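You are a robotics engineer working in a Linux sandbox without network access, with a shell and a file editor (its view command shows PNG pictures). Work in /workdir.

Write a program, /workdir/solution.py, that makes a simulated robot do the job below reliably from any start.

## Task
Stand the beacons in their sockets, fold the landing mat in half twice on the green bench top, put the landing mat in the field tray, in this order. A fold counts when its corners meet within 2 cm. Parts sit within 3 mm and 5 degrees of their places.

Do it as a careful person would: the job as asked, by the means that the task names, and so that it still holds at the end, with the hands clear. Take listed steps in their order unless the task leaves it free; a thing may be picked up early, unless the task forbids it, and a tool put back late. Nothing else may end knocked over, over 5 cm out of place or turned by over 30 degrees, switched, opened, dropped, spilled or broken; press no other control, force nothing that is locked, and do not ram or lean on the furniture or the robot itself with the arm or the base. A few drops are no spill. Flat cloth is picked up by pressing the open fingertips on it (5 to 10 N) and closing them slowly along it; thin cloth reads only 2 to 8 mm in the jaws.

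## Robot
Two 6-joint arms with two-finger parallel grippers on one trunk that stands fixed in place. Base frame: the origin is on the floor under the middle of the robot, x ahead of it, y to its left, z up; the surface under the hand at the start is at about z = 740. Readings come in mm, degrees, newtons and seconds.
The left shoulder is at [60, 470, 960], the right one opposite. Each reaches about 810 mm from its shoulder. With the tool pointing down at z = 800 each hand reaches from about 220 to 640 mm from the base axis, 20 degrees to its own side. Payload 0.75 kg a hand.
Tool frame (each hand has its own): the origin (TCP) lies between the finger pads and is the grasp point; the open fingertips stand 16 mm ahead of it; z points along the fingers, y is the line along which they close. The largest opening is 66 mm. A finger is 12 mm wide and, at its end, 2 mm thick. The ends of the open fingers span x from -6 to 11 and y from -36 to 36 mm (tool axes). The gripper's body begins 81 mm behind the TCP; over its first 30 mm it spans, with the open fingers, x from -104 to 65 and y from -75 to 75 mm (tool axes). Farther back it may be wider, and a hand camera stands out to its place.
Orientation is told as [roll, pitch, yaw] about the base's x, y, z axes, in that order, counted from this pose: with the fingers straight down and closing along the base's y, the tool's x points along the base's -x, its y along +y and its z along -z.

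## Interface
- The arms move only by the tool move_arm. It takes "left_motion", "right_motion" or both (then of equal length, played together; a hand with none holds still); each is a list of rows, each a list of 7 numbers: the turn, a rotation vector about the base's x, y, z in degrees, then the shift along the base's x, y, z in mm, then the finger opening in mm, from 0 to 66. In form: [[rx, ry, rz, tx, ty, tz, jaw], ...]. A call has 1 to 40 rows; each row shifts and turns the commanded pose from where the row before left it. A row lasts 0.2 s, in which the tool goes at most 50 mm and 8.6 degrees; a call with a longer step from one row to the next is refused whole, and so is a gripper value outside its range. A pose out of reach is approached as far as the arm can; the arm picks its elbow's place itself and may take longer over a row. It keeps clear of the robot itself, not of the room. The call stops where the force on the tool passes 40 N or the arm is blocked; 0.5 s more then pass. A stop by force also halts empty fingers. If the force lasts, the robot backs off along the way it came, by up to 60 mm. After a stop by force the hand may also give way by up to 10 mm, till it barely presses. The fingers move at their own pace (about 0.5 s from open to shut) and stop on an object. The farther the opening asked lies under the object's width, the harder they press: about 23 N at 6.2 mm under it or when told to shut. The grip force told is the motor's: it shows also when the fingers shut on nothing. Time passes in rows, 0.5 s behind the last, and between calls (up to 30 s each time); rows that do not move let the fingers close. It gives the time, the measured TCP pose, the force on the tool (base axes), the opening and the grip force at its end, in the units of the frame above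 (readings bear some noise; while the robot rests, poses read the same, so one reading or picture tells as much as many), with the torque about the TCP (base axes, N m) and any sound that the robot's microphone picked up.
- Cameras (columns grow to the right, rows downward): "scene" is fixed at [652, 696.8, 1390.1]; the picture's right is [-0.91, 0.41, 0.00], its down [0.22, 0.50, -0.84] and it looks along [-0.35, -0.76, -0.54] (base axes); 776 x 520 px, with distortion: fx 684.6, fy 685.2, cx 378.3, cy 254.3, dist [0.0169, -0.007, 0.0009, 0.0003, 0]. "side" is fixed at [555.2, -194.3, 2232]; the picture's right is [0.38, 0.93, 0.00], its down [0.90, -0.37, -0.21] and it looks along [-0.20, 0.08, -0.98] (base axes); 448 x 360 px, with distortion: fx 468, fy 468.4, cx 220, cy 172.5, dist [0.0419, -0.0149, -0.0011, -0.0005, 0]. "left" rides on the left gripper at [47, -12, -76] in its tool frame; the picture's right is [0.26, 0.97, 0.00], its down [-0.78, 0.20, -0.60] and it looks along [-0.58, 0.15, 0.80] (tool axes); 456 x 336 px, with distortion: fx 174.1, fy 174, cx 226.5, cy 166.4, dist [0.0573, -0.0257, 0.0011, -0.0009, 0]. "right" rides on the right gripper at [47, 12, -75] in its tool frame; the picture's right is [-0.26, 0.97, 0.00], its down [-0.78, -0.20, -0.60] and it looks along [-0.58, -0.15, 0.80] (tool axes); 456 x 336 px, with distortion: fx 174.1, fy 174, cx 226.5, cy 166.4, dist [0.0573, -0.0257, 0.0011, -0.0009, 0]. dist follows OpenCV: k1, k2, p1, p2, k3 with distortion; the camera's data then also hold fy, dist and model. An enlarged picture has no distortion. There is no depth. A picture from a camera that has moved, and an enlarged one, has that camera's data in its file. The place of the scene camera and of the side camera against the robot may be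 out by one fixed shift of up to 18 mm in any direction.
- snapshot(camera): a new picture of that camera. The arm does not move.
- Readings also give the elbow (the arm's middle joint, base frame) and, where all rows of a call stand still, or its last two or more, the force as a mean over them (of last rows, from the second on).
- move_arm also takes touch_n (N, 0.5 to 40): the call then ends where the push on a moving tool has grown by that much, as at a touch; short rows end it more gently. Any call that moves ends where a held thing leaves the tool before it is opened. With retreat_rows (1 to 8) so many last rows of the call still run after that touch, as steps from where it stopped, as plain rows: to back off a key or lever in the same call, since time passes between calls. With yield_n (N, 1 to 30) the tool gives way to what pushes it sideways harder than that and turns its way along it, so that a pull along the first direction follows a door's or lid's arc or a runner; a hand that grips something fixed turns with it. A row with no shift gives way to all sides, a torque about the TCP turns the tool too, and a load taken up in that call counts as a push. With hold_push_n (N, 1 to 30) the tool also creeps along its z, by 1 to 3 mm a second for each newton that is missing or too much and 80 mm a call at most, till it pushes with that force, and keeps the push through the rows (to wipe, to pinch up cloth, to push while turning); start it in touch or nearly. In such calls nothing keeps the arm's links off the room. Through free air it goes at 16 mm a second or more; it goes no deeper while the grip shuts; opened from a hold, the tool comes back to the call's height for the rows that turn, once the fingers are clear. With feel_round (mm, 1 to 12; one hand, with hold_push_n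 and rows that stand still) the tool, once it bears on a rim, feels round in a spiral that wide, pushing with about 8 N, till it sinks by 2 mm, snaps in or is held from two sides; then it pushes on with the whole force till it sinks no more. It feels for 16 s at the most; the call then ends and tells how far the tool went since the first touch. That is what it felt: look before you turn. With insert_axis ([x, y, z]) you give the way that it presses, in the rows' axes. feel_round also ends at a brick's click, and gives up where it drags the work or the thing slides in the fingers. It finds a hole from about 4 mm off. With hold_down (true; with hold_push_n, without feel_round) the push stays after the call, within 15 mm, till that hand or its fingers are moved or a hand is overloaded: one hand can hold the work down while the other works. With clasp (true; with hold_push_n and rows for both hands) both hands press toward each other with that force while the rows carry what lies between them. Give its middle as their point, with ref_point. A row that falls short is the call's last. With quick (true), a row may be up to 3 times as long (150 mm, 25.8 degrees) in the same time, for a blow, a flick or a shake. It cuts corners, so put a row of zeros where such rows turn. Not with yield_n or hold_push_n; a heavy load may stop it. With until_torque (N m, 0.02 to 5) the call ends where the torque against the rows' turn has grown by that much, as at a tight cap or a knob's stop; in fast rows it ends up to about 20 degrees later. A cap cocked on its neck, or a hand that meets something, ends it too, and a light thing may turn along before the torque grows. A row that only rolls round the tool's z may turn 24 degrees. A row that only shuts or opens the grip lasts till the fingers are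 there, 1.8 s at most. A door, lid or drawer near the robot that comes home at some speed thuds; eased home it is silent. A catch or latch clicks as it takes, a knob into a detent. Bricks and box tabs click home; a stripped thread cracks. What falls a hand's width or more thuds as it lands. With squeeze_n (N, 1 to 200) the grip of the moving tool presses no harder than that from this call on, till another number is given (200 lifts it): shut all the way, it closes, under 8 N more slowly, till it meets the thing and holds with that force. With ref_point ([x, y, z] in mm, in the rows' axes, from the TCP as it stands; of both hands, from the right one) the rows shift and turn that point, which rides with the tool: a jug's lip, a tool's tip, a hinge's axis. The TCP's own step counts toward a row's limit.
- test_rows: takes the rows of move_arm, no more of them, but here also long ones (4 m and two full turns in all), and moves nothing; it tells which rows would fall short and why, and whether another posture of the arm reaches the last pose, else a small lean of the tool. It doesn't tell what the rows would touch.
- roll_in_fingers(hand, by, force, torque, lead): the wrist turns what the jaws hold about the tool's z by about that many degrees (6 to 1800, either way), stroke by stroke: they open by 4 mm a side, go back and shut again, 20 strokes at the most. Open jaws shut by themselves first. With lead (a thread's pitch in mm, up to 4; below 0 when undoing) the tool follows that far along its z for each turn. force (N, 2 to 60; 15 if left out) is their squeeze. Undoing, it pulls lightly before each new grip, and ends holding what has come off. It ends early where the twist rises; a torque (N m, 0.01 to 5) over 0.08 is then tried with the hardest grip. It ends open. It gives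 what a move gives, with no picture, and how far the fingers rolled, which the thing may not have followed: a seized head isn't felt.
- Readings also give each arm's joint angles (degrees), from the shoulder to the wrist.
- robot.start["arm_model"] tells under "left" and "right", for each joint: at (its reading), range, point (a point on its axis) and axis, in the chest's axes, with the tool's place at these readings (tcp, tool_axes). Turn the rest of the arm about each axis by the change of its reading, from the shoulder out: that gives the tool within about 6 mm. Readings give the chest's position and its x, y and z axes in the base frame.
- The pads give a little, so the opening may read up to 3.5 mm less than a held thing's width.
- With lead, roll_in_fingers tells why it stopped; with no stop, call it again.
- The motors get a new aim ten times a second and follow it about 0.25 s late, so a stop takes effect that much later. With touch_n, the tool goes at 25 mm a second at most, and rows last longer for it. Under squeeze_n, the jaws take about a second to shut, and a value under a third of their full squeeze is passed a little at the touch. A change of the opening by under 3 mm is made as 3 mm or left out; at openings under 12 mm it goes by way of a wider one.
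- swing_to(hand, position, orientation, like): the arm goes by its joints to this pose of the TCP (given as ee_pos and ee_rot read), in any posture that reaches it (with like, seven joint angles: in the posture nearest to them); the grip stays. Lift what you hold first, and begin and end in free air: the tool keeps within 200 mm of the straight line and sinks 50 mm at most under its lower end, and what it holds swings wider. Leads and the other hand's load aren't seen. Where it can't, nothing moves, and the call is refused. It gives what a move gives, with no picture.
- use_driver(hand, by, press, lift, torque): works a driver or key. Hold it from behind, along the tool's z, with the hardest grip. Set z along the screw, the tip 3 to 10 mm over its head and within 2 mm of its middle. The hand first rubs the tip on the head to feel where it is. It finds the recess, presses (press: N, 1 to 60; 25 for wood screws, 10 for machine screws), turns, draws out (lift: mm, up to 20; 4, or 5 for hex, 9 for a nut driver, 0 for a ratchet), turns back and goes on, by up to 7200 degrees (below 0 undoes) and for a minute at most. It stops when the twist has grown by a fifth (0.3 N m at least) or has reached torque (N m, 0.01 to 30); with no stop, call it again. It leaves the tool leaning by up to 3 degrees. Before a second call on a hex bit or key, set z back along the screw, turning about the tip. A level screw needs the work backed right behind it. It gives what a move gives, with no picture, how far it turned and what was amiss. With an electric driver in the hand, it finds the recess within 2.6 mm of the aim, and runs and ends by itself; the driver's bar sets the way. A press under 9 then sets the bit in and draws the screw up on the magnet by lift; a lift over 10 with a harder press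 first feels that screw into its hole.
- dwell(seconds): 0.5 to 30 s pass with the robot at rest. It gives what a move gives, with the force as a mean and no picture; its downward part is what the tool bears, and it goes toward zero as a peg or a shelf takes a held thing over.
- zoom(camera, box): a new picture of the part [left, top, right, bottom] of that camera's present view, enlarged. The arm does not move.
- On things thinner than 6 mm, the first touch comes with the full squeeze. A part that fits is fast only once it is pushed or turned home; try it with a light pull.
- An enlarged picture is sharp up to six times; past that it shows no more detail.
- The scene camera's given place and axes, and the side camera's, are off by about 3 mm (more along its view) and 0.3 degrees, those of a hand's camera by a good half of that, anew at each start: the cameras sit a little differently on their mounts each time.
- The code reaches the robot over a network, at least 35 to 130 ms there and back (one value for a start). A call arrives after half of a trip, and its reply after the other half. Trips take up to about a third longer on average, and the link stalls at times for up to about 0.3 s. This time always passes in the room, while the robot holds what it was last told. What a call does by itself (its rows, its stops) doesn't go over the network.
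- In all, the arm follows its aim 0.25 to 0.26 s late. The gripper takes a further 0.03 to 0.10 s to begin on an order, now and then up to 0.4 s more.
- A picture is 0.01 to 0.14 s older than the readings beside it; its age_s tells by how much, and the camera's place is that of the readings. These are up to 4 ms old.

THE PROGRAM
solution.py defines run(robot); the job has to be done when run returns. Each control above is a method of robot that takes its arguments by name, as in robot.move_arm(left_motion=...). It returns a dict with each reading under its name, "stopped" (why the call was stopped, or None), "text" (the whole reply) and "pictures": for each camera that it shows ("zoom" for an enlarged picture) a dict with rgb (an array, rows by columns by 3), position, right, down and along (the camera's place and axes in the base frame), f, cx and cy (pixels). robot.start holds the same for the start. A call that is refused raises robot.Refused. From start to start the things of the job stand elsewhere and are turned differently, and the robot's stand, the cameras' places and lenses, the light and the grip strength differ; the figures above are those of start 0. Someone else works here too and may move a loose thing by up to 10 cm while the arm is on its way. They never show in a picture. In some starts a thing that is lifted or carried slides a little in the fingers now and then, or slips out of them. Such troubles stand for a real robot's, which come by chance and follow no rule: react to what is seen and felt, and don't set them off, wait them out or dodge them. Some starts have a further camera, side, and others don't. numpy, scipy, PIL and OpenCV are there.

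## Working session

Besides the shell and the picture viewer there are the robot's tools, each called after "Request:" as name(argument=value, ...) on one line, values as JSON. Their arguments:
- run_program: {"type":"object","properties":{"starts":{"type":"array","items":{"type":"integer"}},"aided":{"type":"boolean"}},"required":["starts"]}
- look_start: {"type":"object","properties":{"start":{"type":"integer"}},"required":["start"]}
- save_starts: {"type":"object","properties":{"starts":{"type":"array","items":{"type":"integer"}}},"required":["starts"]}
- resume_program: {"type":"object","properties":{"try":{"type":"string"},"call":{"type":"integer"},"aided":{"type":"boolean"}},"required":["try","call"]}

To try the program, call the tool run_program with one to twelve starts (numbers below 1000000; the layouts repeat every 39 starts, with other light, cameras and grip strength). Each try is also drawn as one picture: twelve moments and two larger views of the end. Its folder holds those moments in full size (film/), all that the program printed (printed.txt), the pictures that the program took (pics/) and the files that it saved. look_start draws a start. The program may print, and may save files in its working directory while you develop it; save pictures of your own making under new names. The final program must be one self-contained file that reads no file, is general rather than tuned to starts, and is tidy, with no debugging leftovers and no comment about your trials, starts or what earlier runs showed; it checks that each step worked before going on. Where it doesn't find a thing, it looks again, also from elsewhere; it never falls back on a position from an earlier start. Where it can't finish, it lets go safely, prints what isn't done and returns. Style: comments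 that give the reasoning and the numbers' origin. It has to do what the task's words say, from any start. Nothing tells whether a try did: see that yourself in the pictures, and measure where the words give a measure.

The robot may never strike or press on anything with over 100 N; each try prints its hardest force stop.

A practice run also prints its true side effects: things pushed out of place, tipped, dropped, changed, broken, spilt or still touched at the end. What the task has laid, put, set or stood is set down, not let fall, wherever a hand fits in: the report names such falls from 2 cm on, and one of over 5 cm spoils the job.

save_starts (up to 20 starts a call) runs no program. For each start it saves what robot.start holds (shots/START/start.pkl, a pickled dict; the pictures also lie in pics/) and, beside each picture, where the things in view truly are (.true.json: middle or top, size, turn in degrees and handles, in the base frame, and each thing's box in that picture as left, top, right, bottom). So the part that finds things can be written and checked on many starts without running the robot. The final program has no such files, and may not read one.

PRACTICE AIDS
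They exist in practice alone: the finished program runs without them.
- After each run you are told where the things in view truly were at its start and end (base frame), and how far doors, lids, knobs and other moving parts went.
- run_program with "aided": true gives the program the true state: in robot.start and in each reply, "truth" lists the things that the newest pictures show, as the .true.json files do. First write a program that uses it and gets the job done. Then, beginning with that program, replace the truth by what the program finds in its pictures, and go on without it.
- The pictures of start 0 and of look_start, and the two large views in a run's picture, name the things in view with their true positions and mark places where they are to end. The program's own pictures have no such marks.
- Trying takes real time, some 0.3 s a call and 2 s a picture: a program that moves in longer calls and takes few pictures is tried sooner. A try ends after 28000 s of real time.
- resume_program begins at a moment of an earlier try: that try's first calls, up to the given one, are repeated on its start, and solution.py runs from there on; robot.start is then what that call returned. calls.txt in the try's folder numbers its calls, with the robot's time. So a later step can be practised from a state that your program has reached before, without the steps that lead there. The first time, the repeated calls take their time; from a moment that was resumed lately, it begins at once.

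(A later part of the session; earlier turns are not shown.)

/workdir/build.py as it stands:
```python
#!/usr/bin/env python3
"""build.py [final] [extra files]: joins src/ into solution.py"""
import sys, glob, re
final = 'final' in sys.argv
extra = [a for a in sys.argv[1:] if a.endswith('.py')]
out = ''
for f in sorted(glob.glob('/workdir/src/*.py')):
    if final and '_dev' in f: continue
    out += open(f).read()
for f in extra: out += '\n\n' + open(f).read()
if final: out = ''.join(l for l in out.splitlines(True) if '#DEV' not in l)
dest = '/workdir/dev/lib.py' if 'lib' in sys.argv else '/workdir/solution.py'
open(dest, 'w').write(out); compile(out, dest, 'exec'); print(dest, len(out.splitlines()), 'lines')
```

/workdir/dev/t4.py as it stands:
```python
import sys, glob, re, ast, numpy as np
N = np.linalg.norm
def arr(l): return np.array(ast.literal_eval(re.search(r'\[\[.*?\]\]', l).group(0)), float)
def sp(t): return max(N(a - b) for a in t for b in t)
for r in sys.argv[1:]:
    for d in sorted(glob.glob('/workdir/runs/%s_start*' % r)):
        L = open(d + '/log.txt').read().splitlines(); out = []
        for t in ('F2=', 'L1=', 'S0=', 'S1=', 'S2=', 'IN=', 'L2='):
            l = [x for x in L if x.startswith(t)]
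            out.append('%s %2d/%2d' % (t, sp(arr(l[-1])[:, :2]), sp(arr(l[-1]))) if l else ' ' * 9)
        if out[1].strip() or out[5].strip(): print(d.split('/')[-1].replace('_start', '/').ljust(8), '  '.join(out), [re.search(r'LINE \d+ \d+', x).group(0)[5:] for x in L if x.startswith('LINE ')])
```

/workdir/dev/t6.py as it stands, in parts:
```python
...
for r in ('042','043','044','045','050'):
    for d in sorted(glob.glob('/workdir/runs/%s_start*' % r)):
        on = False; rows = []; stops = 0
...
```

Request:
run_program(starts=[239,243,247,249,256,259,260,261,264,265,266,268], aided=true)

```text
start 239: the program ran to its end; ended at 393 s after 369 calls; force stops 0; side effects: none; picture: runs/051_start239/film.png
truly, at the start (base frame, mm): landing beacon middle [367.0, -181.0, 769.0], turned -42.0 degrees; landing beacon middle [456.0, -305.0, 769.0], turned -67.0 degrees; landing beacon middle [582.0, -232.0, 769.0], turned 104.0 degrees; landing mat middle [465.0, 95.0, 746.0], its own corners [[283.0, 242.0, 740.0], [300.0, -95.0, 753.0], [592.0, 98.0, 741.0], [642.0, 254.0, 740.0]], 82% lying open; green bench top top [548.0, -170.0, 740.0], turned -90.0 degrees; field tray top [426.0, -495.0, 744.0], turned -90.0 degrees; field tray middle [399.0, -495.0, 754.0], turned -90.0 degrees
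truly, at the end (base frame, mm): landing beacon middle [274.0, -495.0, 773.0], turned -45.0 degrees; landing beacon middle [273.0, -568.0, 773.0], turned -66.0 degrees; landing beacon middle [274.0, -423.0, 773.0], turned 104.0 degrees; landing mat middle [417.0, -498.0, 751.0], its own corners [[356.0, -453.0, 752.0], [336.0, -448.0, 752.0], [337.0, -461.0, 757.0], [352.0, -461.0, 747.0]], 14% lying open; green bench top top [548.0, -170.0, 740.0], turned -90.0 degrees; field tray top [426.0, -495.0, 744.0], turned -90.0 degrees; field tray middle [399.0, -495.0, 754.0], turned -90.0 degrees
The beacons stand in their sockets, and the mat lies folded twice in the tray.
Its top layer hides the others, so how closely all four corners meet is not measured.

start 243: the program ran to its end; ended at 397 s after 357 calls; force stops 0; side effects: none; picture: runs/051_start243/film.png
truly, at the start (base frame, mm): landing beacon middle [294.0, -92.0, 769.0], turned 140.0 degrees; landing beacon middle [513.0, -254.0, 769.0], turned 99.0 degrees; landing beacon middle [426.0, -226.0, 769.0], turned -106.0 degrees; landing mat middle [489.0, 154.0, 746.0], its own corners [[269.0, 239.0, 740.0], [394.0, -79.0, 752.0], [609.0, 198.0, 741.0], [607.0, 362.0, 740.0]], 82% lying open; green bench top top [548.0, -120.0, 740.0], turned -90.0 degrees; field tray top [426.0, -445.0, 744.0], turned -90.0 degrees; field tray middle [399.0, -445.0, 754.0], turned -90.0 degrees
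truly, at the end (base frame, mm): landing beacon middle [274.0, -372.0, 773.0], turned 140.0 degrees; landing beacon middle [274.0, -444.0, 773.0], turned 99.0 degrees; landing beacon middle [274.0, -516.0, 773.0], turned -106.0 degrees; landing mat middle [409.0, -455.0, 750.0], its own corners [[338.0, -433.0, 761.0], [350.0, -393.0, 754.0], [341.0, -402.0, 752.0], [340.0, -425.0, 744.0]], 17% lying open; green bench top top [548.0, -120.0, 740.0], turned -90.0 degrees; field tray top [426.0, -445.0, 744.0], turned -90.0 degrees; field tray middle [399.0, -445.0, 754.0], turned -90.0 degrees
The beacons stand in their sockets, and the mat lies folded twice in the tray.
Its top layer hides the others, so how closely all four corners meet is not measured.

start 247: the program ran to its end; ended at 435 s after 386 calls; force stops 0; side effects: none; picture: runs/051_start247/film.png
truly, at the start (base frame, mm): landing beacon middle [292.0, -180.0, 769.0], turned -70.0 degrees; landing beacon middle [579.0, -245.0, 769.0], turned -143.0 degrees; landing beacon middle [560.0, -151.0, 769.0], turned 153.0 degrees; landing mat middle [435.0, 163.0, 746.0], its own corners [[211.0, 231.0, 740.0], [354.0, -75.0, 753.0], [552.0, 215.0, 741.0], [539.0, 379.0, 740.0]], 82% lying open; green bench top top [548.0, -120.0, 740.0], turned -90.0 degrees; field tray top [426.0, -445.0, 744.0], turned -90.0 degrees; field tray middle [399.0, -445.0, 754.0], turned -90.0 degrees
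truly, at the end (base frame, mm): landing beacon middle [273.0, -515.0, 773.0], turned -71.0 degrees; landing beacon middle [273.0, -443.0, 773.0], turned -141.0 degrees; landing beacon middle [273.0, -372.0, 773.0], turned 154.0 degrees; landing mat middle [404.0, -454.0, 750.0], its own corners [[359.0, -408.0, 744.0], [371.0, -397.0, 746.0], [358.0, -411.0, 750.0], [361.0, -431.0, 751.0]], 15% lying open; green bench top top [548.0, -120.0, 740.0], turned -90.0 degrees; field tray top [426.0, -444.0, 744.0], turned -90.0 degrees; field tray middle [399.0, -444.0, 754.0], turned -90.0 degrees
Trying again: the pinch missed the lower layer
The beacons stand in their sockets, and the mat lies folded twice in the tray.
Its top layer hides the others, so how closely all four corners meet is not measured.

start 249: the program ran to its end; ended at 451 s after 411 calls; force stops 0; side effects: none; picture: runs/051_start249/film.png
truly, at the start (base frame, mm): landing beacon middle [416.0, -225.0, 769.0], turned -131.0 degrees; landing beacon middle [383.0, -130.0, 769.0], turned 118.0 degrees; landing beacon middle [615.0, -176.0, 769.0], turned 117.0 degrees; landing mat middle [453.0, 97.0, 746.0], its own corners [[272.0, 247.0, 740.0], [286.0, -91.0, 752.0], [580.0, 99.0, 741.0], [632.0, 255.0, 740.0]], 82% lying open; green bench top top [548.0, -120.0, 740.0], turned -90.0 degrees; field tray top [426.0, -445.0, 744.0], turned -90.0 degrees; field tray middle [399.0, -445.0, 754.0], turned -90.0 degrees
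truly, at the end (base frame, mm): landing beacon middle [280.0, -517.0, 773.0], turned -135.0 degrees; landing beacon middle [280.0, -445.0, 773.0], turned 106.0 degrees; landing beacon middle [280.0, -374.0, 773.0], turned 125.0 degrees; landing mat middle [418.0, -470.0, 752.0], its own corners [[366.0, -428.0, 744.0], [369.0, -422.0, 746.0], [361.0, -435.0, 752.0], [384.0, -444.0, 744.0]], 11% lying open; green bench top top [548.0, -120.0, 740.0], turned -90.0 degrees; field tray top [433.0, -445.0, 744.0], turned -90.0 degrees; field tray middle [406.0, -445.0, 754.0], turned -90.0 degrees
The beacons stand in their sockets, and the mat lies folded twice in the tray.
Its top layer hides the others, so how closely all four corners meet is not measured.

start 256: the program ran to its end; ended at 440 s after 423 calls; force stops 0; side effects: none; picture: runs/051_start256/film.png
truly, at the start (base frame, mm): landing beacon middle [488.0, -116.0, 769.0], turned -123.0 degrees; landing beacon middle [397.0, -173.0, 769.0], turned 66.0 degrees; landing beacon middle [292.0, -136.0, 769.0], turned -14.0 degrees; landing mat middle [389.0, 185.0, 746.0], its own corners [[222.0, 349.0, 740.0], [206.0, 13.0, 752.0], [516.0, 176.0, 741.0], [581.0, 327.0, 740.0]], 82% lying open; green bench top top [548.0, -120.0, 740.0], turned -90.0 degrees; field tray top [426.0, -445.0, 744.0], turned -90.0 degrees; field tray middle [399.0, -445.0, 754.0], turned -90.0 degrees
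truly, at the end (base frame, mm): landing beacon middle [272.0, -355.0, 773.0], turned -119.0 degrees; landing beacon middle [269.0, -497.0, 773.0], turned 66.0 degrees; landing beacon middle [270.0, -426.0, 773.0], turned -13.0 degrees; landing mat middle [439.0, -402.0, 751.0], its own corners [[419.0, -322.0, 745.0], [429.0, -348.0, 754.0], [387.0, -422.0, 748.0], [406.0, -406.0, 744.0]], 14% lying open; green bench top top [548.0, -120.0, 740.0], turned -90.0 degrees; field tray top [423.0, -430.0, 744.0], turned -91.0 degrees; field tray middle [396.0, -429.0, 754.0], turned -91.0 degrees
Trying again: the beacon is no longer where it stood
Trying again: the beacon is no longer where it stood
Trying again: the beacon is no longer where it stood
Trying again: the pinch missed the lower layer
The beacons stand in their sockets, and the mat lies folded twice in the tray.
Its top layer hides the others, so how closely all four corners meet is not measured.

start 259: the program ran to its end; ended at 507 s after 450 calls; force stops 0; side effects: none; picture: runs/051_start259/film.png
truly, at the start (base frame, mm): landing beacon middle [467.0, -274.0, 769.0], turned -92.0 degrees; landing beacon middle [594.0, -262.0, 769.0], turned -48.0 degrees; landing beacon middle [452.0, -113.0, 769.0], turned -126.0 degrees; landing mat middle [484.0, 168.0, 746.0], its own corners [[266.0, 253.0, 740.0], [383.0, -62.0, 752.0], [604.0, 210.0, 741.0], [605.0, 374.0, 740.0]], 82% lying open; green bench top top [548.0, -120.0, 740.0], turned -90.0 degrees; field tray top [426.0, -445.0, 744.0], turned -90.0 degrees; field tray middle [399.0, -445.0, 754.0], turned -90.0 degrees
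truly, at the end (base frame, mm): landing beacon middle [271.0, -515.0, 773.0], turned -62.0 degrees; landing beacon middle [272.0, -443.0, 773.0], turned -45.0 degrees; landing beacon middle [272.0, -371.0, 773.0], turned 74.0 degrees; landing mat middle [414.0, -467.0, 752.0], its own corners [[356.0, -411.0, 757.0], [359.0, -414.0, 755.0], [338.0, -426.0, 758.0], [363.0, -418.0, 744.0]], 14% lying open; green bench top top [548.0, -120.0, 740.0], turned -90.0 degrees; field tray top [425.0, -444.0, 744.0], turned -90.0 degrees; field tray middle [398.0, -444.0, 754.0], turned -90.0 degrees
Trying again: the beacon is not in the fingers
Trying again: the beacon is not in the fingers
The beacons stand in their sockets, and the mat lies folded twice in the tray.
Its top layer hides the others, so how closely all four corners meet is not measured.

start 260: the program ran to its end; ended at 455 s after 398 calls; force stops 0; side effects: none; picture: runs/051_start260/film.png
truly, at the start (base frame, mm): landing beacon middle [483.0, -104.0, 769.0], turned 145.0 degrees; landing beacon middle [377.0, -205.0, 769.0], turned -46.0 degrees; landing beacon middle [603.0, -201.0, 769.0], turned -132.0 degrees; landing mat middle [473.0, 113.0, 746.0], its own corners [[334.0, 302.0, 740.0], [265.0, -28.0, 753.0], [598.0, 84.0, 741.0], [685.0, 223.0, 740.0]], 82% lying open; green bench top top [548.0, -120.0, 740.0], turned -90.0 degrees; field tray top [426.0, -445.0, 744.0], turned -90.0 degrees; field tray middle [399.0, -445.0, 754.0], turned -90.0 degrees
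truly, at the end (base frame, mm): landing beacon middle [277.0, -425.0, 773.0], turned 141.0 degrees; landing beacon middle [273.0, -496.0, 773.0], turned -41.0 degrees; landing beacon middle [281.0, -352.0, 773.0], turned -149.0 degrees; landing mat middle [420.0, -439.0, 751.0], its own corners [[366.0, -357.0, 747.0], [367.0, -385.0, 757.0], [362.0, -412.0, 753.0], [367.0, -407.0, 744.0]], 13% lying open; green bench top top [548.0, -120.0, 740.0], turned -90.0 degrees; field tray top [430.0, -431.0, 744.0], turned -93.0 degrees; field tray middle [403.0, -430.0, 754.0], turned -93.0 degrees
Trying again: the beacon is no longer where it stood
Trying again: the pinch missed the lower layer
The beacons stand in their sockets, and the mat lies folded twice in the tray.
Its top layer hides the others, so how closely all four corners meet is not measured.

start 261: the program ran to its end; ended at 419 s after 377 calls; force stops 0; side effects: none; picture: runs/051_start261/film.png
truly, at the start (base frame, mm): landing beacon middle [543.0, -246.0, 769.0], turned 64.0 degrees; landing beacon middle [465.0, -264.0, 769.0], turned -9.0 degrees; landing beacon middle [375.0, -89.0, 770.0], turned -39.0 degrees; landing mat middle [462.0, 110.0, 746.0], its own corners [[250.0, 227.0, 740.0], [347.0, -116.0, 740.0], [551.0, 126.0, 741.0], [603.0, 299.0, 740.0]], 86% lying open; green bench top top [548.0, -120.0, 740.0], turned -90.0 degrees; field tray top [426.0, -445.0, 744.0], turned -90.0 degrees; field tray middle [399.0, -445.0, 754.0], turned -90.0 degrees
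truly, at the end (base frame, mm): landing beacon middle [271.0, -450.0, 773.0], turned 65.0 degrees; landing beacon middle [272.0, -524.0, 773.0], turned -9.0 degrees; landing beacon middle [270.0, -378.0, 773.0], turned 63.0 degrees; landing mat middle [417.0, -473.0, 751.0], its own corners [[368.0, -430.0, 745.0], [375.0, -405.0, 751.0], [368.0, -411.0, 749.0], [379.0, -431.0, 749.0]], 13% lying open; green bench top top [548.0, -120.0, 740.0], turned -90.0 degrees; field tray top [424.0, -449.0, 744.0], turned -89.0 degrees; field tray middle [397.0, -449.0, 754.0], turned -89.0 degrees
The beacons stand in their sockets, and the mat lies folded twice in the tray.
Its top layer hides the others, so how closely all four corners meet is not measured.

start 264: the program ran to its end; ended at 363 s after 339 calls; force stops 0; side effects: none; picture: runs/051_start264/film.png
truly, at the start (base frame, mm): landing beacon middle [309.0, -230.0, 769.0], turned -130.0 degrees; landing beacon middle [488.0, -90.0, 769.0], turned -89.0 degrees; landing beacon middle [624.0, -255.0, 769.0], turned -32.0 degrees; landing mat middle [445.0, 141.0, 746.0], its own corners [[252.0, 274.0, 740.0], [296.0, -61.0, 751.0], [571.0, 154.0, 741.0], [609.0, 315.0, 740.0]], 82% lying open; green bench top top [548.0, -120.0, 740.0], turned -90.0 degrees; field tray top [426.0, -445.0, 744.0], turned -90.0 degrees; field tray middle [399.0, -445.0, 754.0], turned -90.0 degrees
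truly, at the end (base frame, mm): landing beacon middle [272.0, -506.0, 773.0], turned -133.0 degrees; landing beacon middle [275.0, -362.0, 773.0], turned -90.0 degrees; landing beacon middle [273.0, -435.0, 773.0], turned -30.0 degrees; landing mat middle [410.0, -437.0, 750.0], its own corners [[356.0, -377.0, 750.0], [367.0, -390.0, 766.0], [350.0, -393.0, 756.0], [369.0, -387.0, 744.0]], 16% lying open; green bench top top [548.0, -120.0, 740.0], turned -90.0 degrees; field tray top [426.0, -437.0, 744.0], turned -91.0 degrees; field tray middle [399.0, -437.0, 754.0], turned -91.0 degrees
Trying again: the beacon is no longer where it stood
The beacons stand in their sockets, and the mat lies folded twice in the tray.
Its top layer hides the others, so how closely all four corners meet is not measured.

start 265: the program ran to its end; ended at 365 s after 333 calls; force stops 0; side effects: none; picture: runs/051_start265/film.png
truly, at the start (base frame, mm): landing beacon middle [471.0, -223.0, 769.0], turned -65.0 degrees; landing beacon middle [469.0, -142.0, 769.0], turned 3.0 degrees; landing beacon middle [273.0, -230.0, 769.0], turned 86.0 degrees; landing mat middle [482.0, 142.0, 746.0], its own corners [[259.0, 214.0, 740.0], [394.0, -94.0, 752.0], [600.0, 190.0, 741.0], [590.0, 355.0, 740.0]], 82% lying open; green bench top top [548.0, -120.0, 740.0], turned -90.0 degrees; field tray top [426.0, -445.0, 744.0], turned -90.0 degrees; field tray middle [399.0, -445.0, 754.0], turned -90.0 degrees
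truly, at the end (base frame, mm): landing beacon middle [271.0, -464.0, 773.0], turned -38.0 degrees; landing beacon middle [268.0, -392.0, 773.0], turned 6.0 degrees; landing beacon middle [274.0, -537.0, 773.0], turned 87.0 degrees; landing mat middle [424.0, -454.0, 750.0], its own corners [[370.0, -396.0, 748.0], [379.0, -367.0, 745.0], [356.0, -394.0, 747.0], [377.0, -415.0, 753.0]], 17% lying open; green bench top top [548.0, -120.0, 740.0], turned -90.0 degrees; field tray top [424.0, -459.0, 744.0], turned -88.0 degrees; field tray middle [397.0, -460.0, 754.0], turned -88.0 degrees
The beacons stand in their sockets, and the mat lies folded twice in the tray.
Its top layer hides the others, so how closely all four corners meet is not measured.

start 266: the program ran to its end; ended at 420 s after 368 calls; force stops 1, the hardest at 48 N; side effects: none; picture: runs/051_start266/film.png
truly, at the start (base frame, mm): landing beacon middle [474.0, -119.0, 769.0], turned 156.0 degrees; landing beacon middle [282.0, -214.0, 769.0], turned -19.0 degrees; landing beacon middle [582.0, -216.0, 769.0], turned 144.0 degrees; landing mat middle [407.0, 82.0, 746.0], its own corners [[218.0, 221.0, 740.0], [251.0, -115.0, 753.0], [534.0, 91.0, 741.0], [576.0, 250.0, 740.0]], 81% lying open; green bench top top [548.0, -120.0, 740.0], turned -90.0 degrees; field tray top [426.0, -445.0, 744.0], turned -90.0 degrees; field tray middle [399.0, -445.0, 754.0], turned -90.0 degrees
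truly, at the end (base frame, mm): landing beacon middle [274.0, -445.0, 773.0], turned 158.0 degrees; landing beacon middle [273.0, -516.0, 773.0], turned -18.0 degrees; landing beacon middle [274.0, -372.0, 773.0], turned 144.0 degrees; landing mat middle [420.0, -456.0, 750.0], its own corners [[371.0, -388.0, 754.0], [383.0, -382.0, 749.0], [357.0, -411.0, 744.0], [368.0, -402.0, 744.0]], 14% lying open; green bench top top [548.0, -120.0, 740.0], turned -90.0 degrees; field tray top [426.0, -445.0, 744.0], turned -90.0 degrees; field tray middle [399.0, -445.0, 754.0], turned -90.0 degrees
The beacons stand in their sockets, and the mat lies folded twice in the tray.
Its top layer hides the others, so how closely all four corners meet is not measured.

start 268: the program ran to its end; ended at 345 s after 289 calls; force stops 0; side effects: none; picture: runs/051_start268/film.png
truly, at the start (base frame, mm): landing beacon middle [498.0, -162.0, 769.0], turned 39.0 degrees; landing beacon middle [572.0, -155.0, 769.0], turned -106.0 degrees; landing beacon middle [483.0, -245.0, 769.0], turned -4.0 degrees; landing mat middle [470.0, 142.0, 746.0], its own corners [[344.0, 339.0, 740.0], [253.0, 15.0, 753.0], [592.0, 105.0, 741.0], [689.0, 237.0, 740.0]], 82% lying open; green bench top top [548.0, -120.0, 740.0], turned -90.0 degrees; field tray top [426.0, -445.0, 744.0], turned -90.0 degrees; field tray middle [399.0, -445.0, 754.0], turned -90.0 degrees
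truly, at the end (base frame, mm): landing beacon middle [274.0, -456.0, 773.0], turned 42.0 degrees; landing beacon middle [273.0, -384.0, 773.0], turned -103.0 degrees; landing beacon middle [276.0, -529.0, 773.0], turned 0.0 degrees; landing mat middle [417.0, -49.0, 751.0], its own corners [[336.0, -46.0, 751.0], [406.0, 28.0, 750.0], [381.0, 8.0, 747.0], [331.0, -53.0, 750.0]], 19% lying open; green bench top top [548.0, -120.0, 740.0], turned -90.0 degrees; field tray top [427.0, -452.0, 744.0], turned -89.0 degrees; field tray middle [400.0, -453.0, 754.0], turned -89.0 degrees
Trying again: the beacon is no longer where it stood
Stopped, because lost layer
Not done: the second fold; putting the mat in the tray; seeing that the beacons still stand
```

```bash
cd /workdir && python3 dev/t4.py 051; for d in runs/051_start*; do echo "== $d respreads: $(grep -c ^RESPREAD $d/log.txt) $(grep ^RESPREAD $d/log.txt | cut -c9- | tr '\n' ' ')"; grep -E "^(FOLD1|UNDER|F2=|L1=|IN=|L2=)" $d/log.txt | cut -c1-140; done
```

```text
051/239  F2= 25/25  L1= 25/29  S0= 31/32             S2= 28/28  IN= 23/23  L2= 20/21 ['17 14', '25 16']
051/243  F2= 56/58  L1= 48/49  S0= 44/44             S2= 48/48  IN= 44/45  L2= 41/42 ['17 14', '25 16']
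051/247  F2= 70/70  L1= 39/40  S0= 38/39             S2= 64/64  IN= 63/63  L2= 35/35 ['17 14', '25 16']
051/249  F2= 43/43  L1= 39/39  S0= 30/30             S2= 33/37  IN= 27/28  L2= 26/27 ['17 14', '25 16']
051/256  F2= 77/79  L1= 77/78  S0= 77/79             S2= 122/123  IN= 121/121  L2= 105/105 ['17 14', '25 16']
051/259  F2= 38/40  L1= 35/35  S0= 30/30             S2= 34/35  IN= 31/31  L2= 26/29 ['17 14', '25 16']
051/260  F2= 26/26  L1= 23/25  S0= 26/26             S2= 69/70  IN= 69/69  L2= 55/55 ['17 14', '25 16']
051/261  F2= 18/33  L1= 10/27  S0= 16/24             S2= 38/38  IN= 36/36  L2= 26/26 ['17 14', '25 16']
051/264  F2= 22/23  L1= 19/23  S0= 20/22             S2= 22/23  IN= 19/20  L2= 19/23 ['17 14', '25 16']
051/265  F2= 59/61  L1= 60/62  S0= 59/59             S2= 57/59  IN= 53/53  L2= 48/48 ['17 14', '25 16']
051/266  F2= 80/81  L1= 37/37  S0= 37/37             S2= 72/72  IN= 67/67  L2= 38/39 ['17 14', '25 16']
== runs/051_start239 respreads: 3  [4, 340]  [33, 297]  [31, 273] 
FOLD1 err [4, -5, -1] [12, 5, -1] open 0.36
UNDER 0.00 [[-21, 0, 12], [-17, 1, 1]]
F2= [[11, 7, 14], [-6, 13, 11], [-5, -8, 11], [1, -11, 11]] at [323, -20] spread 25 flat 25 open 0.17
L1= [[12, 6, 16], [-13, 6, 1], [-10, -7, 15], [10, -4, 11]] at [321, -24] spread 29 flat 26 open 0.17
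IN= [[10, 3, 13], [-9, 8, 7], [-10, -9, 16], [9, -2, 6]] at [356, -456] spread 23 flat 23 open 0.14
L2= [[10, 3, 12], [-9, 8, 13], [-8, -5, 17], [7, -5, 7]] at [353, -460] spread 21 flat 21 open 0.14
== runs/051_start243 respreads: 3  [-18, 316]  [13, 329]  [9, 317] 
FOLD1 err [3, -8, 9] [12, 12, -7] open 0.39
UNDER 0.11 [[-20, -16, 17], [-28, -5, 2]]
F2= [[-14, -19, 16], [19, 27, 20], [10, 9, 13], [-14, -17, 0]] at [320, 15] spread 58 flat 56 open 0.19
L1= [[-10, -20, 15], [11, 24, 10], [7, 12, 11], [-8, -16, 0]] at [314, 12] spread 50 flat 49 open 0.19
IN= [[-8, -18, 21], [14, 21, 14], [0, 9, 12], [-6, -13, 4]] at [348, -416] spread 45 flat 45 open 0.17
L2= [[-4, -20, 21], [7, 20, 14], [-1, 12, 11], [-2, -12, 4]] at [336, -425] spread 41 flat 41 open 0.17
== runs/051_start247 respreads: 1  [16, 339] 
FOLD1 err [-7, 13, 0] [13, 7, -5] open 0.4
UNDER 0.32 [[-1, -3, 16], [-14, -15, -23]]
F2= [[-29, -5, 4], [36, 22, 13], [12, 3, 9], [-19, -19, 15]] at [338, -57] spread 72 flat 71 open 0.16
L1= [[-18, 3, 1], [21, 11, 6], [4, -2, 15], [-8, -13, 6]] at [339, -51] spread 40 flat 40 open 0.16
IN= [[-13, -3, 4], [24, 31, 6], [-3, -5, 13], [-7, -24, 11]] at [365, -427] spread 63 flat 63 open 0.15
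L2= [[-3, 4, 4], [8, 15, 6], [-4, 0, 10], [-1, -19, 11]] at [363, -420] spread 36 flat 35 open 0.15
== runs/051_start249 respreads: 3  [-1, 329]  [42, 300]  [44, 294] 
FOLD1 err [-11, 11, 10] [8, 10, 15] open 0.35
UNDER 0.00 [[-18, 4, 17], [-27, 5, 2]]
F2= [[-11, -5, 11], [14, 20, 2], [-2, 6, 8], [-1, -21, 0]] at [326, -45] spread 44 flat 44 open 0.15
L1= [[-8, 1, 10], [8, 18, 3], [-2, 1, 10], [3, -21, 0]] at [333, -36] spread 39 flat 39 open 0.14
IN= [[-8, 3, 6], [3, 13, 8], [-11, -9, 13], [16, -8, 4]] at [371, -441] spread 28 flat 27 open 0.12
L2= [[-4, 4, 4], [0, 11, 7], [-9, -3, 10], [14, -12, 4]] at [374, -438] spread 27 flat 27 open 0.11
== runs/051_start256 respreads: 0 
FOLD1 err [-17, -8, -6] [3, 2, 1] open 0.39
UNDER 0.50 [[-9, -5, 2], [-3, -17, -45]]
F2= [[-29, 14, 0], [-10, 4, 4], [24, -43, 14], [14, 24, 2]] at [384, -42] spread 79 flat 77 open 0.14
L1= [[-29, 14, 0], [-13, -5, 5], [26, -40, 14], [16, 30, 2]] at [379, -49] spread 78 flat 76 open 0.14
IN= [[20, 58, 6], [23, 30, 21], [-30, -53, 8], [-12, -34, 4]] at [419, -370] spread 122 flat 122 open 0.15
L2= [[9, 53, 5], [19, 27, 14], [-23, -48, 8], [-4, -32, 4]] at [410, -378] spread 105 flat 105 open 0.14
== runs/051_start259 respreads: 3  [0, 334]  [22, 316]  [23, 298] 
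FOLD1 err [7, -8, 15] [15, 12, -15] open 0.37
UNDER 0.00 [[-4, 2, 7], [-20, 10, 23]]
F2= [[6, 7, 13], [14, 10, 11], [-15, -15, 25], [-4, -3, 0]] at [308, -23] spread 41 flat 38 open 0.16
L1= [[10, 6, 13], [5, 6, 9], [-19, -14, 15], [3, 1, 0]] at [309, -27] spread 35 flat 35 open 0.16
IN= [[9, 5, 17], [5, 5, 14], [-19, -10, 20], [6, 1, 4]] at [352, -432] spread 32 flat 32 open 0.14
L2= [[2, 6, 17], [5, 3, 15], [-16, -9, 18], [9, -1, 4]] at [350, -432] spread 30 flat 26 open 0.14
== runs/051_start260 respreads: 2  [9, 333]  [26, 325] 
FOLD1 err [-4, -6, 7] [1, 8, -1] open 0.39
UNDER 0.78 [[-25, -2, 10], [-4, -14, -30]]
F2= [[-4, 14, 4], [-3, -12, 9], [9, -2, 8], [-1, -1, 0]] at [329, -51] spread 27 flat 26 open 0.14
L1= [[-8, 13, 3], [-3, -10, 13], [10, -2, 7], [0, 0, 0]] at [328, -54] spread 26 flat 24 open 0.14
IN= [[11, 39, 6], [0, 6, 16], [-10, -27, 14], [-1, -17, 5]] at [373, -383] spread 70 flat 69 open 0.13
L2= [[2, 33, 7], [1, 5, 16], [-4, -22, 13], [1, -17, 4]] at [368, -387] spread 56 flat 55 open 0.13
== runs/051_start261 respreads: 2  [14, 333]  [27, 329] 
FOLD1 err [5, -15, 6] [17, 23, -2] open 0.33
UNDER 0.03 [[-13, 1, 6], [-13, 1, 18]]
F2= [[3, -7, 1], [3, 2, 20], [5, 7, 28], [-11, -3, 0]] at [356, 2] spread 33 flat 18 open 0.15
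L1= [[0, -4, 0], [-2, 1, 18], [-2, 6, 25], [4, -3, 1]] at [358, -2] spread 27 flat 11 open 0.15
IN= [[-13, -11, 8], [11, 16, 12], [-3, 6, 10], [5, -11, 8]] at [381, -411] spread 37 flat 37 open 0.14
L2= [[-4, -11, 7], [3, 14, 11], [-4, 8, 10], [5, -12, 9]] at [367, -419] spread 26 flat 26 open 0.13
== runs/051_start264 respreads: 0 
FOLD1 err [8, -3, 10] [6, -1, 1] open 0.43
UNDER 0.00 [[-2, -4, 7], [-13, -2, 0]]
F2= [[-5, 3, 7], [11, 9, 9], [0, -11, 12], [-5, -1, 0]] at [285, -5] spread 22 flat 22 open 0.2
L1= [[-6, 6, 10], [9, 1, 23], [-8, -9, 15], [6, 2, 0]] at [288, -3] spread 23 flat 19 open 0.18
IN= [[-2, 7, 10], [7, 1, 24], [-10, -8, 16], [4, 1, 4]] at [363, -380] spread 20 flat 19 open 0.17
L2= [[-4, 10, 10], [6, -3, 26], [-11, -6, 16], [8, 0, 4]] at [363, -385] spread 23 flat 20 open 0.16
== runs/051_start265 respreads: 1  [-23, 329] 
FOLD1 err [13, -9, 9] [18, 2, 13] open 0.41
UNDER 0.00 [[15, -29, 13], [-10, 3, 20]]
F2= [[-1, 14, 5], [22, -34, 29], [-5, 19, 13], [-16, 0, 4]] at [340, 14] spread 62 flat 60 open 0.17
L1= [[-7, 12, 8], [23, -32, 28], [-8, 20, 11], [-8, 0, 9]] at [342, 14] spread 63 flat 61 open 0.17
IN= [[2, 1, 10], [20, 26, 4], [-15, -8, 13], [-7, -20, 10]] at [381, -402] spread 54 flat 53 open 0.18
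L2= [[-1, -3, 8], [9, 26, 5], [-14, -1, 7], [5, -22, 13]] at [375, -401] spread 49 flat 48 open 0.17
== runs/051_start266 respreads: 3  [6, 335]  [32, 302]  [41, 285] 
FOLD1 err [-3, -14, 3] [7, 18, -1] open 0.34
UNDER 0.00 [[4, -22, -1], [-24, -1, 14]]
F2= [[-16, -10, 4], [40, 38, 7], [-12, -23, 23], [-11, -4, 0]] at [345, -26] spread 82 flat 80 open 0.18
L1= [[-10, -4, 5], [19, 19, 4], [-6, -9, 0], [-4, -5, 0]] at [352, -13] spread 37 flat 37 open 0.16
IN= [[6, 12, 12], [21, 18, 9], [-28, -28, 9], [1, -2, 4]] at [363, -400] spread 67 flat 67 open 0.14
L2= [[1, 8, 14], [13, 14, 9], [-13, -15, 4], [-2, -6, 4]] at [363, -399] spread 39 flat 39 open 0.14
== runs/051_start268 respreads: 3  [-50, 289]  [-51, 321]  [52, 306] 
FOLD1 err [-14, -26, 4] [15, 14, -1] open 0.38
UNDER 0.00 [[-6, 0, 13], [-16, 2, 0]]
F2= [[-28, -30, 12], [43, 44, 10], [18, 24, 8], [-33, -37, 11]] at [372, -21] spread 111 flat 111 open 0.19
```

```bash
cd /workdir && python3 dev/t4.py 050 045 044 | cut -c1-90; for d in runs/051_start*; do echo "== ${d:9}"; grep -E "^(AIM2|  rel B|F2 holds)" $d/log.txt | tail -7 | cut -c1-170; done
```

```text
050/197  F2= 23/24  L1= 24/25  S0= 24/24  S1= 61/62  S2= 46/46  IN= 46/46  L2= 35/36 ['17 
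050/199  F2=  9/19  L1=  8/25  S0=  9/27  S1= 21/34  S2= 17/30  IN= 15/31  L2= 17/27 ['17 
050/203  F2= 47/48  L1= 50/51  S0= 51/51  S1= 47/53  S2= 56/56  IN= 56/56  L2= 40/41 ['17 
050/205  F2= 13/19  L1= 22/29  S0= 20/29  S1= 18/28  S2= 16/24  IN= 16/25  L2= 22/29 ['17 
050/213  F2= 72/72  L1= 74/74  S0= 73/73  S1= 80/80  S2= 163/166  IN= 173/176  L2= 160/162
050/216  F2= 25/33  L1= 19/31  S0= 17/31  S1= 28/31  S2= 30/33  IN= 27/31  L2= 24/29 ['17 
050/224  F2= 28/31  L1= 32/33  S0= 34/34  S1= 23/32  S2= 32/32  IN= 32/32  L2= 32/32 ['17 
045/197  F2= 65/72  L1= 65/73  S0= 73/76  S1= 53/71  S2= 66/72  IN= 71/73  L2= 72/73 ['15 
045/203  F2= 27/32  L1= 21/27  S0= 21/25  S1= 21/27  S2= 23/27  IN= 26/29  L2= 25/30 ['15 
045/205  F2= 29/34  L1= 39/43  S0= 31/37  S1= 32/34  S2= 33/34  IN= 36/38  L2= 31/33 ['15 
045/213  F2= 36/36  L1= 36/36  S0= 41/41  S1= 42/42  S2= 38/38  IN= 38/38  L2= 36/36 ['15 
045/216  F2= 26/35  L1= 27/36  S0= 36/41  S1= 37/41  S2= 49/54  IN= 46/48  L2= 44/46 ['15 
045/218  F2= 29/29  L1= 45/47  S0= 42/44  S1= 50/50  S2= 43/43  IN= 40/41  L2= 39/42 ['15 
044/1    F2= 28/30  L1= 17/21  S0= 23/30  S1= 33/37  S2= 46/47  IN= 45/45  L2= 21/27 ['17 
044/16   F2= 57/57  L1= 43/43  S0= 36/36  S1= 36/37  S2= 41/42  IN= 38/38  L2= 36/36 ['17 
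044/17   F2= 19/25  L1= 32/41  S0= 40/43  S1= 40/44  S2= 41/43  IN= 42/43  L2= 38/40 ['17 
044/19   F2= 33/41  L1= 15/22  S0= 29/29  S1= 28/28  S2= 28/28  IN= 28/28  L2= 23/24 ['17 
044/20   F2= 25/25  L1= 16/23  S0= 20/26  S1= 38/40  S2= 52/55  IN= 50/52  L2= 23/29 ['17 
044/6    F2= 22/23  L1= 16/20  S0= 19/22  S1= 29/30  S2= 27/29  IN= 25/27            ['17 
044/7    F2= 44/44  L1= 38/42  S0= 39/41  S1= 42/44  S2= 41/44  IN= 41/43  L2= 36/37 ['17 
== start239
F2 holds [[336, -85], [453, -112]] [24, -12] [-6, -6] gap 23 spare [31, 21] stand 55
AIM2 fixed 30 [327, 0] true [[0, -16], [-6, -17]]
AIM2 True [323, -16] true [[10, -7, 15], [0, -16, 15]] held [[-21, 3, 4], [-14, 4, -5]]
AIM2 True [321, -17] true [[10, -5, 15], [2, -15, 15]] held [[-21, 3, 4], [-14, 3, -5]]
AIM2 True [321, -17] true [[10, -8, 23], [1, -15, 15]] held [[-21, 3, 3], [-14, 3, -6]]
  rel B [[17, 5, 4], [-1, -3, 11], [6, -3, 2], [5, -14, 12]] tips [[19, -6, 7], [138, -3, 4]]
  rel B [[13, 3, 14], [-4, 9, 11], [-3, -12, 11], [3, -15, 11]]
== start243
F2 holds [[328, -101], [454, -109]] [24, -8] [-2, -2] gap 22 spare [14, 28] stand 47
AIM2 fixed 30 [315, 22] true [[-4, -14], [-2, -5]]
AIM2 False [315, 22] true [[-7, -35, 9], [-4, -23, 2]] held [[-25, -6, 8], [-27, 3, -6]]
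AIM2 False [315, 22] true [[-8, -35, 9], [-4, -23, 2]] held [[-25, -5, 9], [-26, 0, -6]]
AIM2 False [315, 22] true [[-6, -33, 12], [-4, -24, 3]] held [[-26, -3, 9], [-25, 2, -5]]
  rel B [[-11, -26, 11], [9, -10, 18], [5, -6, 7], [-8, -23, 0]] tips [[29, -6, 11], [135, 5, 2]]
  rel B [[-9, -26, 16], [23, 19, 20], [15, 1, 13], [-9, -24, 0]]
== start247
F2 holds [[345, -88], [457, -109]] [28, -8] [-4, -4] gap 20 spare [27, 27] stand 59
AIM2 fixed 30 [345, -39] true [[-33, -14], [-27, -20]]
AIM2 False [345, -39] true [[-34, -26, 4], [-24, -36, 10]] held [[-2, -12, 12], [-17, -3, -8]]
AIM2 False [345, -39] true [[-35, -25, 5], [-24, -37, 10]] held [[0, -13, 12], [-17, -3, -9]]
AIM2 False [345, -39] true [[-35, -25, 5], [-25, -35, 13]] held [[0, -13, 13], [-17, -3, -8]]
  rel B [[-37, -23, 4], [28, -19, 28], [12, -10, 6], [-27, -36, 16]] tips [[28, -7, 12], [131, -14, 1]]
  rel B [[-37, -23, 4], [29, 4, 13], [5, -15, 9], [-27, -37, 15]]
== start249
F2 holds [[332, -101], [435, -124]] [28, -12] [-10, -10] gap 20 spare [27, 43] stand 47
AIM2 fixed 30 [326, -37] true [[-10, -12], [8, -22]]
AIM2 True [331, -37] true [[-9, -16, 10], [-2, -29, 0]] held [[-19, 7, 11], [-25, 6, -7]]
AIM2 True [329, -39] true [[-4, -11, 8], [0, -27, 0]] held [[-20, 6, 10], [-26, 5, -7]]
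AIM2 True [328, -38] true [[-5, -10, 9], [0, -28, 0]] held [[-19, 7, 12], [-25, 5, -7]]
  rel B [[-13, -9, 12], [9, -4, 28], [3, -6, 9], [-3, -27, 0]] tips [[28, -11, 16], [116, -11, 12]]
  rel B [[-14, -12, 11], [12, 13, 2], [-4, -1, 8], [-4, -28, 0]]
== start256
F2 holds [[382, -134], [485, -103]] [40, 0] [-15, 5] gap 24 spare [2, 25] stand 54
AIM2 fixed 30 [352, -24] true [[1, -2], [46, 9]]
AIM2 False [352, -24] true [[4, -6, 0], [48, 4, 6]] held [[-14, -10, 6], [41, -38, -41]]
AIM2 False [352, -24] true [[4, -6, 0], [47, 5, 6]] held [[-10, -6, 2], [38, -39, -49]]
AIM2 True [353, -29] true [[3, -1, 0], [46, 10, 6]] held [[-10, -6, 2], [37, -49, -25]]
  rel B [[4, 1, 0], [23, -11, 13], [63, -58, 18], [45, 11, 3]] tips [[33, -4, 12], [121, 1, 12]]
  rel B [[3, 1, 0], [22, -9, 4], [55, -56, 14], [46, 11, 2]]
== start259
F2 holds [[326, -100], [442, -118]] [24, -12] [-7, -7] gap 22 spare [23, 34] stand 45
AIM2 fixed 30 [308, -18] true [[13, 2], [-2, -3]]
AIM2 True [297, -32] true [[25, 6, 15], [8, 6, 0]] held [[-1, 4, 3], [-20, 15, 13]]
AIM2 True [296, -34] true [[26, 9, 15], [9, 6, 0]] held [[-1, 3, 4], [-19, 15, 13]]
AIM2 True [292, -34] true [[27, 9, 15], [11, 6, 0]] held [[0, 4, 4], [-18, 16, 13]]
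  rel B [[27, 16, 14], [26, -4, 16], [4, 2, 25], [11, 8, 0]] tips [[26, -9, 12], [132, -8, 12]]
  rel B [[21, 18, 13], [29, 21, 11], [0, -4, 25], [11, 8, 0]]
== start260
F2 holds [[354, -96], [473, -86]] [28, 0] [-5, -5] gap 20 spare [19, 20] stand 68
AIM2 fixed 30 [324, -44] true [[-1, -2], [2, -17]]
AIM2 True [323, -61] true [[0, 11, 6], [4, -2, 0]] held [[-21, -1, 4], [-12, 0, 4]]
AIM2 True [326, -63] true [[-1, 14, 7], [1, 1, 0]] held [[-20, -3, 4], [-11, -2, 4]]
AIM2 True [324, -58] true [[1, 10, 6], [3, -4, 0]] held [[-21, -2, 3], [-12, -1, 3]]
  rel B [[0, 21, 6], [6, -10, 13], [15, -9, 14], [4, 7, 0]] tips [[26, -7, 9], [139, -17, 13]]
  rel B [[1, 21, 4], [2, -5, 9], [14, 5, 8], [4, 6, 0]]
== start261
F2 holds [[346, -131], [448, -138]] [32, -12] [-19, -9] gap 20 spare [14, 42] stand 60
AIM2 fixed 30 [353, 13] true [[13, -8], [-2, -2]]
AIM2 False [353, 13] true [[14, -18, 6], [-4, -13, 0]] held [[-11, 1, 4], [-12, 1, 17]]
AIM2 False [353, 13] true [[13, -19, 8], [-5, -13, 0]] held [[-12, 1, 4], [-13, 1, 17]]
AIM2 True [337, 1] true [[28, -6, 5], [11, -1, 0]] held [[-11, 1, 5], [-12, 1, 18]]
  rel B [[25, -7, 1], [17, -9, 18], [16, -9, 31], [10, -2, 0]] tips [[27, -10, 13], [120, -29, 11]]
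  rel B [[23, -6, 1], [22, 3, 20], [24, 8, 28], [9, -2, 0]]
== start264
F2 holds [[325, -117], [453, -113]] [28, 0] [-11, -1] gap 21 spare [16, 53] stand 40
AIM2 fixed 30 [280, -3] true [[1, -4], [0, -2]]
AIM2 False [280, -3] true [[3, -4, 9], [0, -4, 0]] held [[-2, -4, 7], [-12, -2, -2]]
AIM2 False [280, -3] true [[3, -4, 8], [-1, -5, 0]] held [[-2, -5, 8], [-12, -3, -2]]
AIM2 True [271, -6] true [[11, -1, 8], [8, -2, 0]] held [[-2, -4, 8], [-12, -2, -2]]
  rel B [[4, 3, 9], [26, -10, 22], [16, -8, 12], [7, 1, 0]] tips [[27, -7, 13], [142, 9, 2]]
  rel B [[8, 4, 7], [24, 10, 9], [13, -9, 12], [8, 1, 0]]
== start265
F2 holds [[329, -100], [446, -101]] [24, -12] [-2, -2] gap 21 spare [16, 18] stand 48
AIM2 fixed 30 [324, 25] true [[15, 2], [0, -2]]
AIM2 False [324, 25] true [[17, -2, 11], [1, -10, 4]] held [[17, -22, 16], [-11, 6, 16]]
AIM2 False [324, 25] true [[17, -1, 11], [1, -10, 5]] held [[28, -23, 4], [-11, 7, 15]]
AIM2 True [321, 8] true [[19, 20, 3], [4, 8, 6]] held [[19, -25, 2], [-10, 9, 16]]
  rel B [[18, 21, 5], [34, -32, 20], [18, 1, 29], [3, 7, 6]] tips [[27, -8, 12], [134, 1, 11]]
  rel B [[18, 21, 5], [41, -28, 29], [14, 26, 13], [3, 7, 4]]
== start266
F2 holds [[337, -80], [452, -107]] [24, -12] [-9, -9] gap 22 spare [39, 20] stand 57
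AIM2 fixed 30 [341, -11] true [[1, -3], [3, 0]]
AIM2 True [337, -28] true [[2, -7, 3], [3, -1, 0]] held [[7, 17, 10], [-23, 1, 7]]
AIM2 True [334, -30] true [[4, -7, 3], [5, 0, 0]] held [[17, 54, -19], [-22, 1, 6]]
AIM2 True [331, -31] true [[7, -7, 3], [8, 1, 0]] held [[35, 63, -13], [-22, 1, 6]]
  rel B [[0, -3, 4], [55, 42, 2], [2, -7, 15], [2, -2, 0]] tips [[22, -7, 8], [140, -10, 11]]
  rel B [[-2, -6, 4], [54, 42, 7], [2, -19, 23], [3, 0, 0]]
== start268
F2 holds [[321, -93], [439, -112]] [24, -12] [-11, -11] gap 24 spare [35, 33] stand 41
AIM2 fixed 30 [353, -4] true [[-29, -42], [-18, -20]]
AIM2 True [374, 1] true [[-36, -71, 19], [-40, -45, 15]] held [[-7, 0, 11], [-14, 2, -4]]
AIM2 True [375, 3] true [[-38, -72, 18], [-39, -48, 15]] held [[-7, -1, 11], [-14, 1, -4]]
AIM2 True [381, 10] true [[-41, -79, 19], [-45, -60, 13]] held [[-8, 0, 10], [-15, 2, -5]]
  rel B [[-32, -58, 11], [18, -12, 25], [11, -10, 9], [-42, -67, 10]] tips [[26, -11, 15], [144, -18, 12]]
  rel B [[-37, -61, 12], [34, 13, 10], [9, -7, 8], [-42, -68, 11]]
```

```bash
cd /workdir && grep -h "^AIM2 [TF]" runs/050*/log.txt runs/045*/log.txt runs/044*/log.txt | cut -d' ' -f2 | tr '\n' ' ' | sed 's/True/T/g;s/False/F/g'; echo; cat dev/kv.py; ls runs/051_start243/pics | tail -32 | tr '\n' ' '; grep -n -A26 "^DRAWN" runs/051_start243/log.txt | cut -c1-200 | grep -v TRUE
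```

```text
F F T F T T F T T F T T F T T T T T F T F T T T T T T F F T T T T F F T T F T F F T T F T T T T T T T T T T F F T T T T F F T T T T T T T T T T F F T F T T T T T F F T T T T F T T T T T F T T 
#!/usr/bin/env python3
"""kv.py ncols width view_index pkl... -> view/a.png (view_index may be a comma list; pN = plan of view N)"""
import sys, pickle, cv2, numpy as np, os
exec(open('/workdir/dev/lib.py').read())
def load(f):
    d = pickle.load(open(f, 'rb')); vs = []
    for w in d['views']:
        v = View.__new__(View); v.__dict__.update(w); vs.append(v)
    d['views'] = vs; return d
if __name__ == '__main__':
    nc, w, idx = int(sys.argv[1]), int(sys.argv[2]), sys.argv[3].split(','); ims = []
    for f in sys.argv[4:]:
        d = load(f)
        for i in idx:
            if i[0] == 'p':
                v = d['views'][int(i[1:])]; o = d['own'][:, :2]; c = (o.min(0) + o.max(0)) / 2; h = np.array([max(130, np.ptp(o[:, 0]) / 2 + 50), max(130, np.ptp(o[:, 1]) / 2 + 40)])
                if 'fold1' in f: c[0] += 70
                if 'fold2' in f or 'gath' in f or 'end' in f: c += [60, -60]
                P = Plan([v], c - h, c + h); im = np.clip(P.rgb, 0, 255).astype(np.uint8)
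                for k, p in enumerate(o): cv2.circle(im, tuple(int(x) for x in p - P.low), 2, [(0, 0, 255), (0, 255, 255), (255, 0, 255), (255, 255, 0)][k], -1)
                im = np.ascontiguousarray(im.transpose(1, 0, 2)[::-1, ::-1])
            else: im = d['views'][int(i)].rgb
            im = cv2.resize(im[..., ::-1], (w, int(im.shape[0] * w / im.shape[1])), interpolation=cv2.INTER_AREA if w < im.shape[1] else cv2.INTER_CUBIC)
            cv2.putText(im, f.split('/')[-2].split('start')[-1] + ' ' + os.path.basename(f)[:-4], (3, 14), 0, 0.45, (0, 255, 255), 1); ims.append(im)
    H = max(i.shape[0] for i in ims); ims = [np.pad(i, ((0, H - i.shape[0]), (0, 0), (0, 0))) for i in ims]
    while len(ims) % nc: ims.append(np.zeros_like(ims[0]))
    cv2.imwrite('/workdir/view/a.png', np.vstack([np.hstack(ims[r:r + nc]) for r in range(0, len(ims), nc)]))
363_zoom.json 363_zoom.png 364_zoom.json 364_zoom.png 365_zoom.json 365_zoom.png 366_zoom.json 366_zoom.png 367_zoom.json 367_zoom.png 368_zoom.json 368_zoom.png 370_right.json 370_right.png 372_right.json 372_right.png 383_right.json 383_right.png 387_right.json 387_right.png 390_right.json 390_right.png 393_zoom.json 393_zoom.png 394_zoom.json 394_zoom.png 395_zoom.json 395_zoom.png 396_zoom.json 396_zoom.png 397_zoom.json 397_zoom.png 383:DRAWN [[310, 10, 9], [323, -198, 169], [322, -194, 154], [312, 19, 0]] tips [[343, -186, 154], [452, -167, 157]] far 263 open 0.25
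385-  corner d62 [315, 22] was [314, 26]
386-AIM2 fixed 30 [315, 22] true [[-4, -14], [-2, -5]]
387- 253 t=289 l [329.0,-37.8,845.3] [-0.2,-39.1,-3.1] F[3,-13,-3] o1.9 g18 | r [451.2,-33.3,863.6] [8.1,-0.8,-1.6] F[-10,-11,-1] o1.9 g18   
389-  corner d63 [319, 0] was [315, 22]
390-AIM2 False [315, 22] true [[-7, -35, 9], [-4, -23, 2]] held [[-25, -6, 8], [-27, 3, -6]]
391- 255 t=290 l [332.8,-21.3,824.5] [-1.5,-40.1,-0.6] F[2,-8,0] o1.9 g17 | r [451.7,-10.0,813.7] [12.2,0.1,-1.8] F[-3,-3,3] o1.9 g17   
393-  corner d64 [315, -2] was [315, 22]
394-AIM2 False [315, 22] true [[-8, -35, 9], [-4, -23, 2]] held [[-25, -5, 9], [-26, 0, -6]]
395- 257 t=292 l [335.6,-6.3,796.6] [-1.7,-40.3,-0.7] F[0,-3,2] o1.9 g17 | r [451.5,4.5,787.8] [16.1,0.4,-1.2] F[3,3,2] o1.9 g18   
397-  corner d65 [307, -6] was [315, 22]
398-AIM2 False [315, 22] true [[-6, -33, 12], [-4, -24, 3]] held [[-26, -3, 9], [-25, 2, -5]]
399- 259 t=293 l [332.0,12.3,770.8] [-0.2,-40.3,-1.4] F[1,-3,3] o1.9 g17 | r [451.7,18.1,772.6] [19.9,1.0,-1.6] F[-5,-6,2] o1.9 g18   
400- 260 t=293 l [333.6,15.3,763.1] [0.2,-40.1,-1.6] F[0,-3,3] o1.9 g17 | r [449.7,21.5,756.5] [23.4,1.2,-1.0] F[9,10,3] o1.9 g18   
401- 261 t=294 r [449.7,20.8,756.7] [23.6,1.1,-1.2] F[9,11,-2] o1.9 g18   
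403-BEFORE2 [[304, -4, 11], [324, 12, 18], [320, 16, 7], [307, -1, 0]] tips [[344, 16, 11], [450, 27, 2]] far 22 open 0.17
404-  rel B [[-11, -26, 11], [9, -10, 18], [5, -6, 7], [-8, -23, 0]] tips [[29, -6, 11], [135, 5, 2]]
405- 263 t=295 l [333.9,16.1,762.0] [0.4,-40.1,-1.7] F[-1,-1,3] o13.8 g0 | r [449.7,21.5,758.9] [24.1,1.1,-1.2] F[12,14,-2] o13.8 g0   
406- 264 t=296 l [332.5,21.2,782.9] [2.5,-39.4,-3.2] F[4,-10,-6] o13.8 g0 | r [450.8,5.0,790.5] [23.7,1.1,-1.3] F[11,12,-5] o14.0 g0   
407- 265 t=298 l [331.8,24.5,837.3] [3.6,-39.1,-3.9] F[1,2,-6] o13.8 g0 | r [451.1,3.6,839.9] [23.1,1.6,-1.1] F[0,1,-5] o14.0 g0   
408- 266 t=299 l [331.3,135.4,890.8] [2.2,-39.3,-2.7] F[4,-9,-2] o13.8 g0 | r [455.8,-112.5,894.0] [23.8,1.3,-1.1] F[10,6,-2] o14.0 g0   
409- 267 t=302 l [235.7,623.0,1061.2] [-2.8,-0.5,0.0] F[-4,-4,-6] o13.8 g0 | r [236.5,-625.8,1070.0] [2.0,-2.6,0.2] F[-3,4,-5] o14.0 g0   
```

```bash
cd /workdir && ./build.py lib >/dev/null && cat > dev/t7.py <<'E'
# left-hand pictures during the F2 arc: raw + plan with the true lower corners
import sys, glob, re, json, numpy as np, cv2
exec(open('/workdir/dev/lib.py').read())
ims=[]
for d in sys.argv[1:]:
    d='/workdir/runs/'+d; L=open(d+'/log.txt').read().splitlines()
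    k=max(i for i,l in enumerate(L) if l.startswith('AIM2 fixed')); ns=[]
    for l in L[k-3:k+24]:
        m=re.search(r'corner d(\d+)',l)
        if m: ns.append(int(m.group(1)))
        if l.startswith('BEFORE2'): break
    row=[cv2.imread(glob.glob(d+'/d%03d_corner.png'%n)[0]) for n in ns[:4]]
    row=[cv2.resize(r,(300,300)) for r in row]; row+=[np.zeros((300,300,3),np.uint8)]*(4-len(row))
    cv2.putText(row[0],d[-3:],(3,16),0,0.6,(255,255,255),2); ims.append(np.hstack(row))
cv2.imwrite('/workdir/view/a.png',np.vstack(ims))
E
python3 dev/t7.py 051_start243 051_start247 051_start268 051_start261 051_start264
```

```text
(no output)
```

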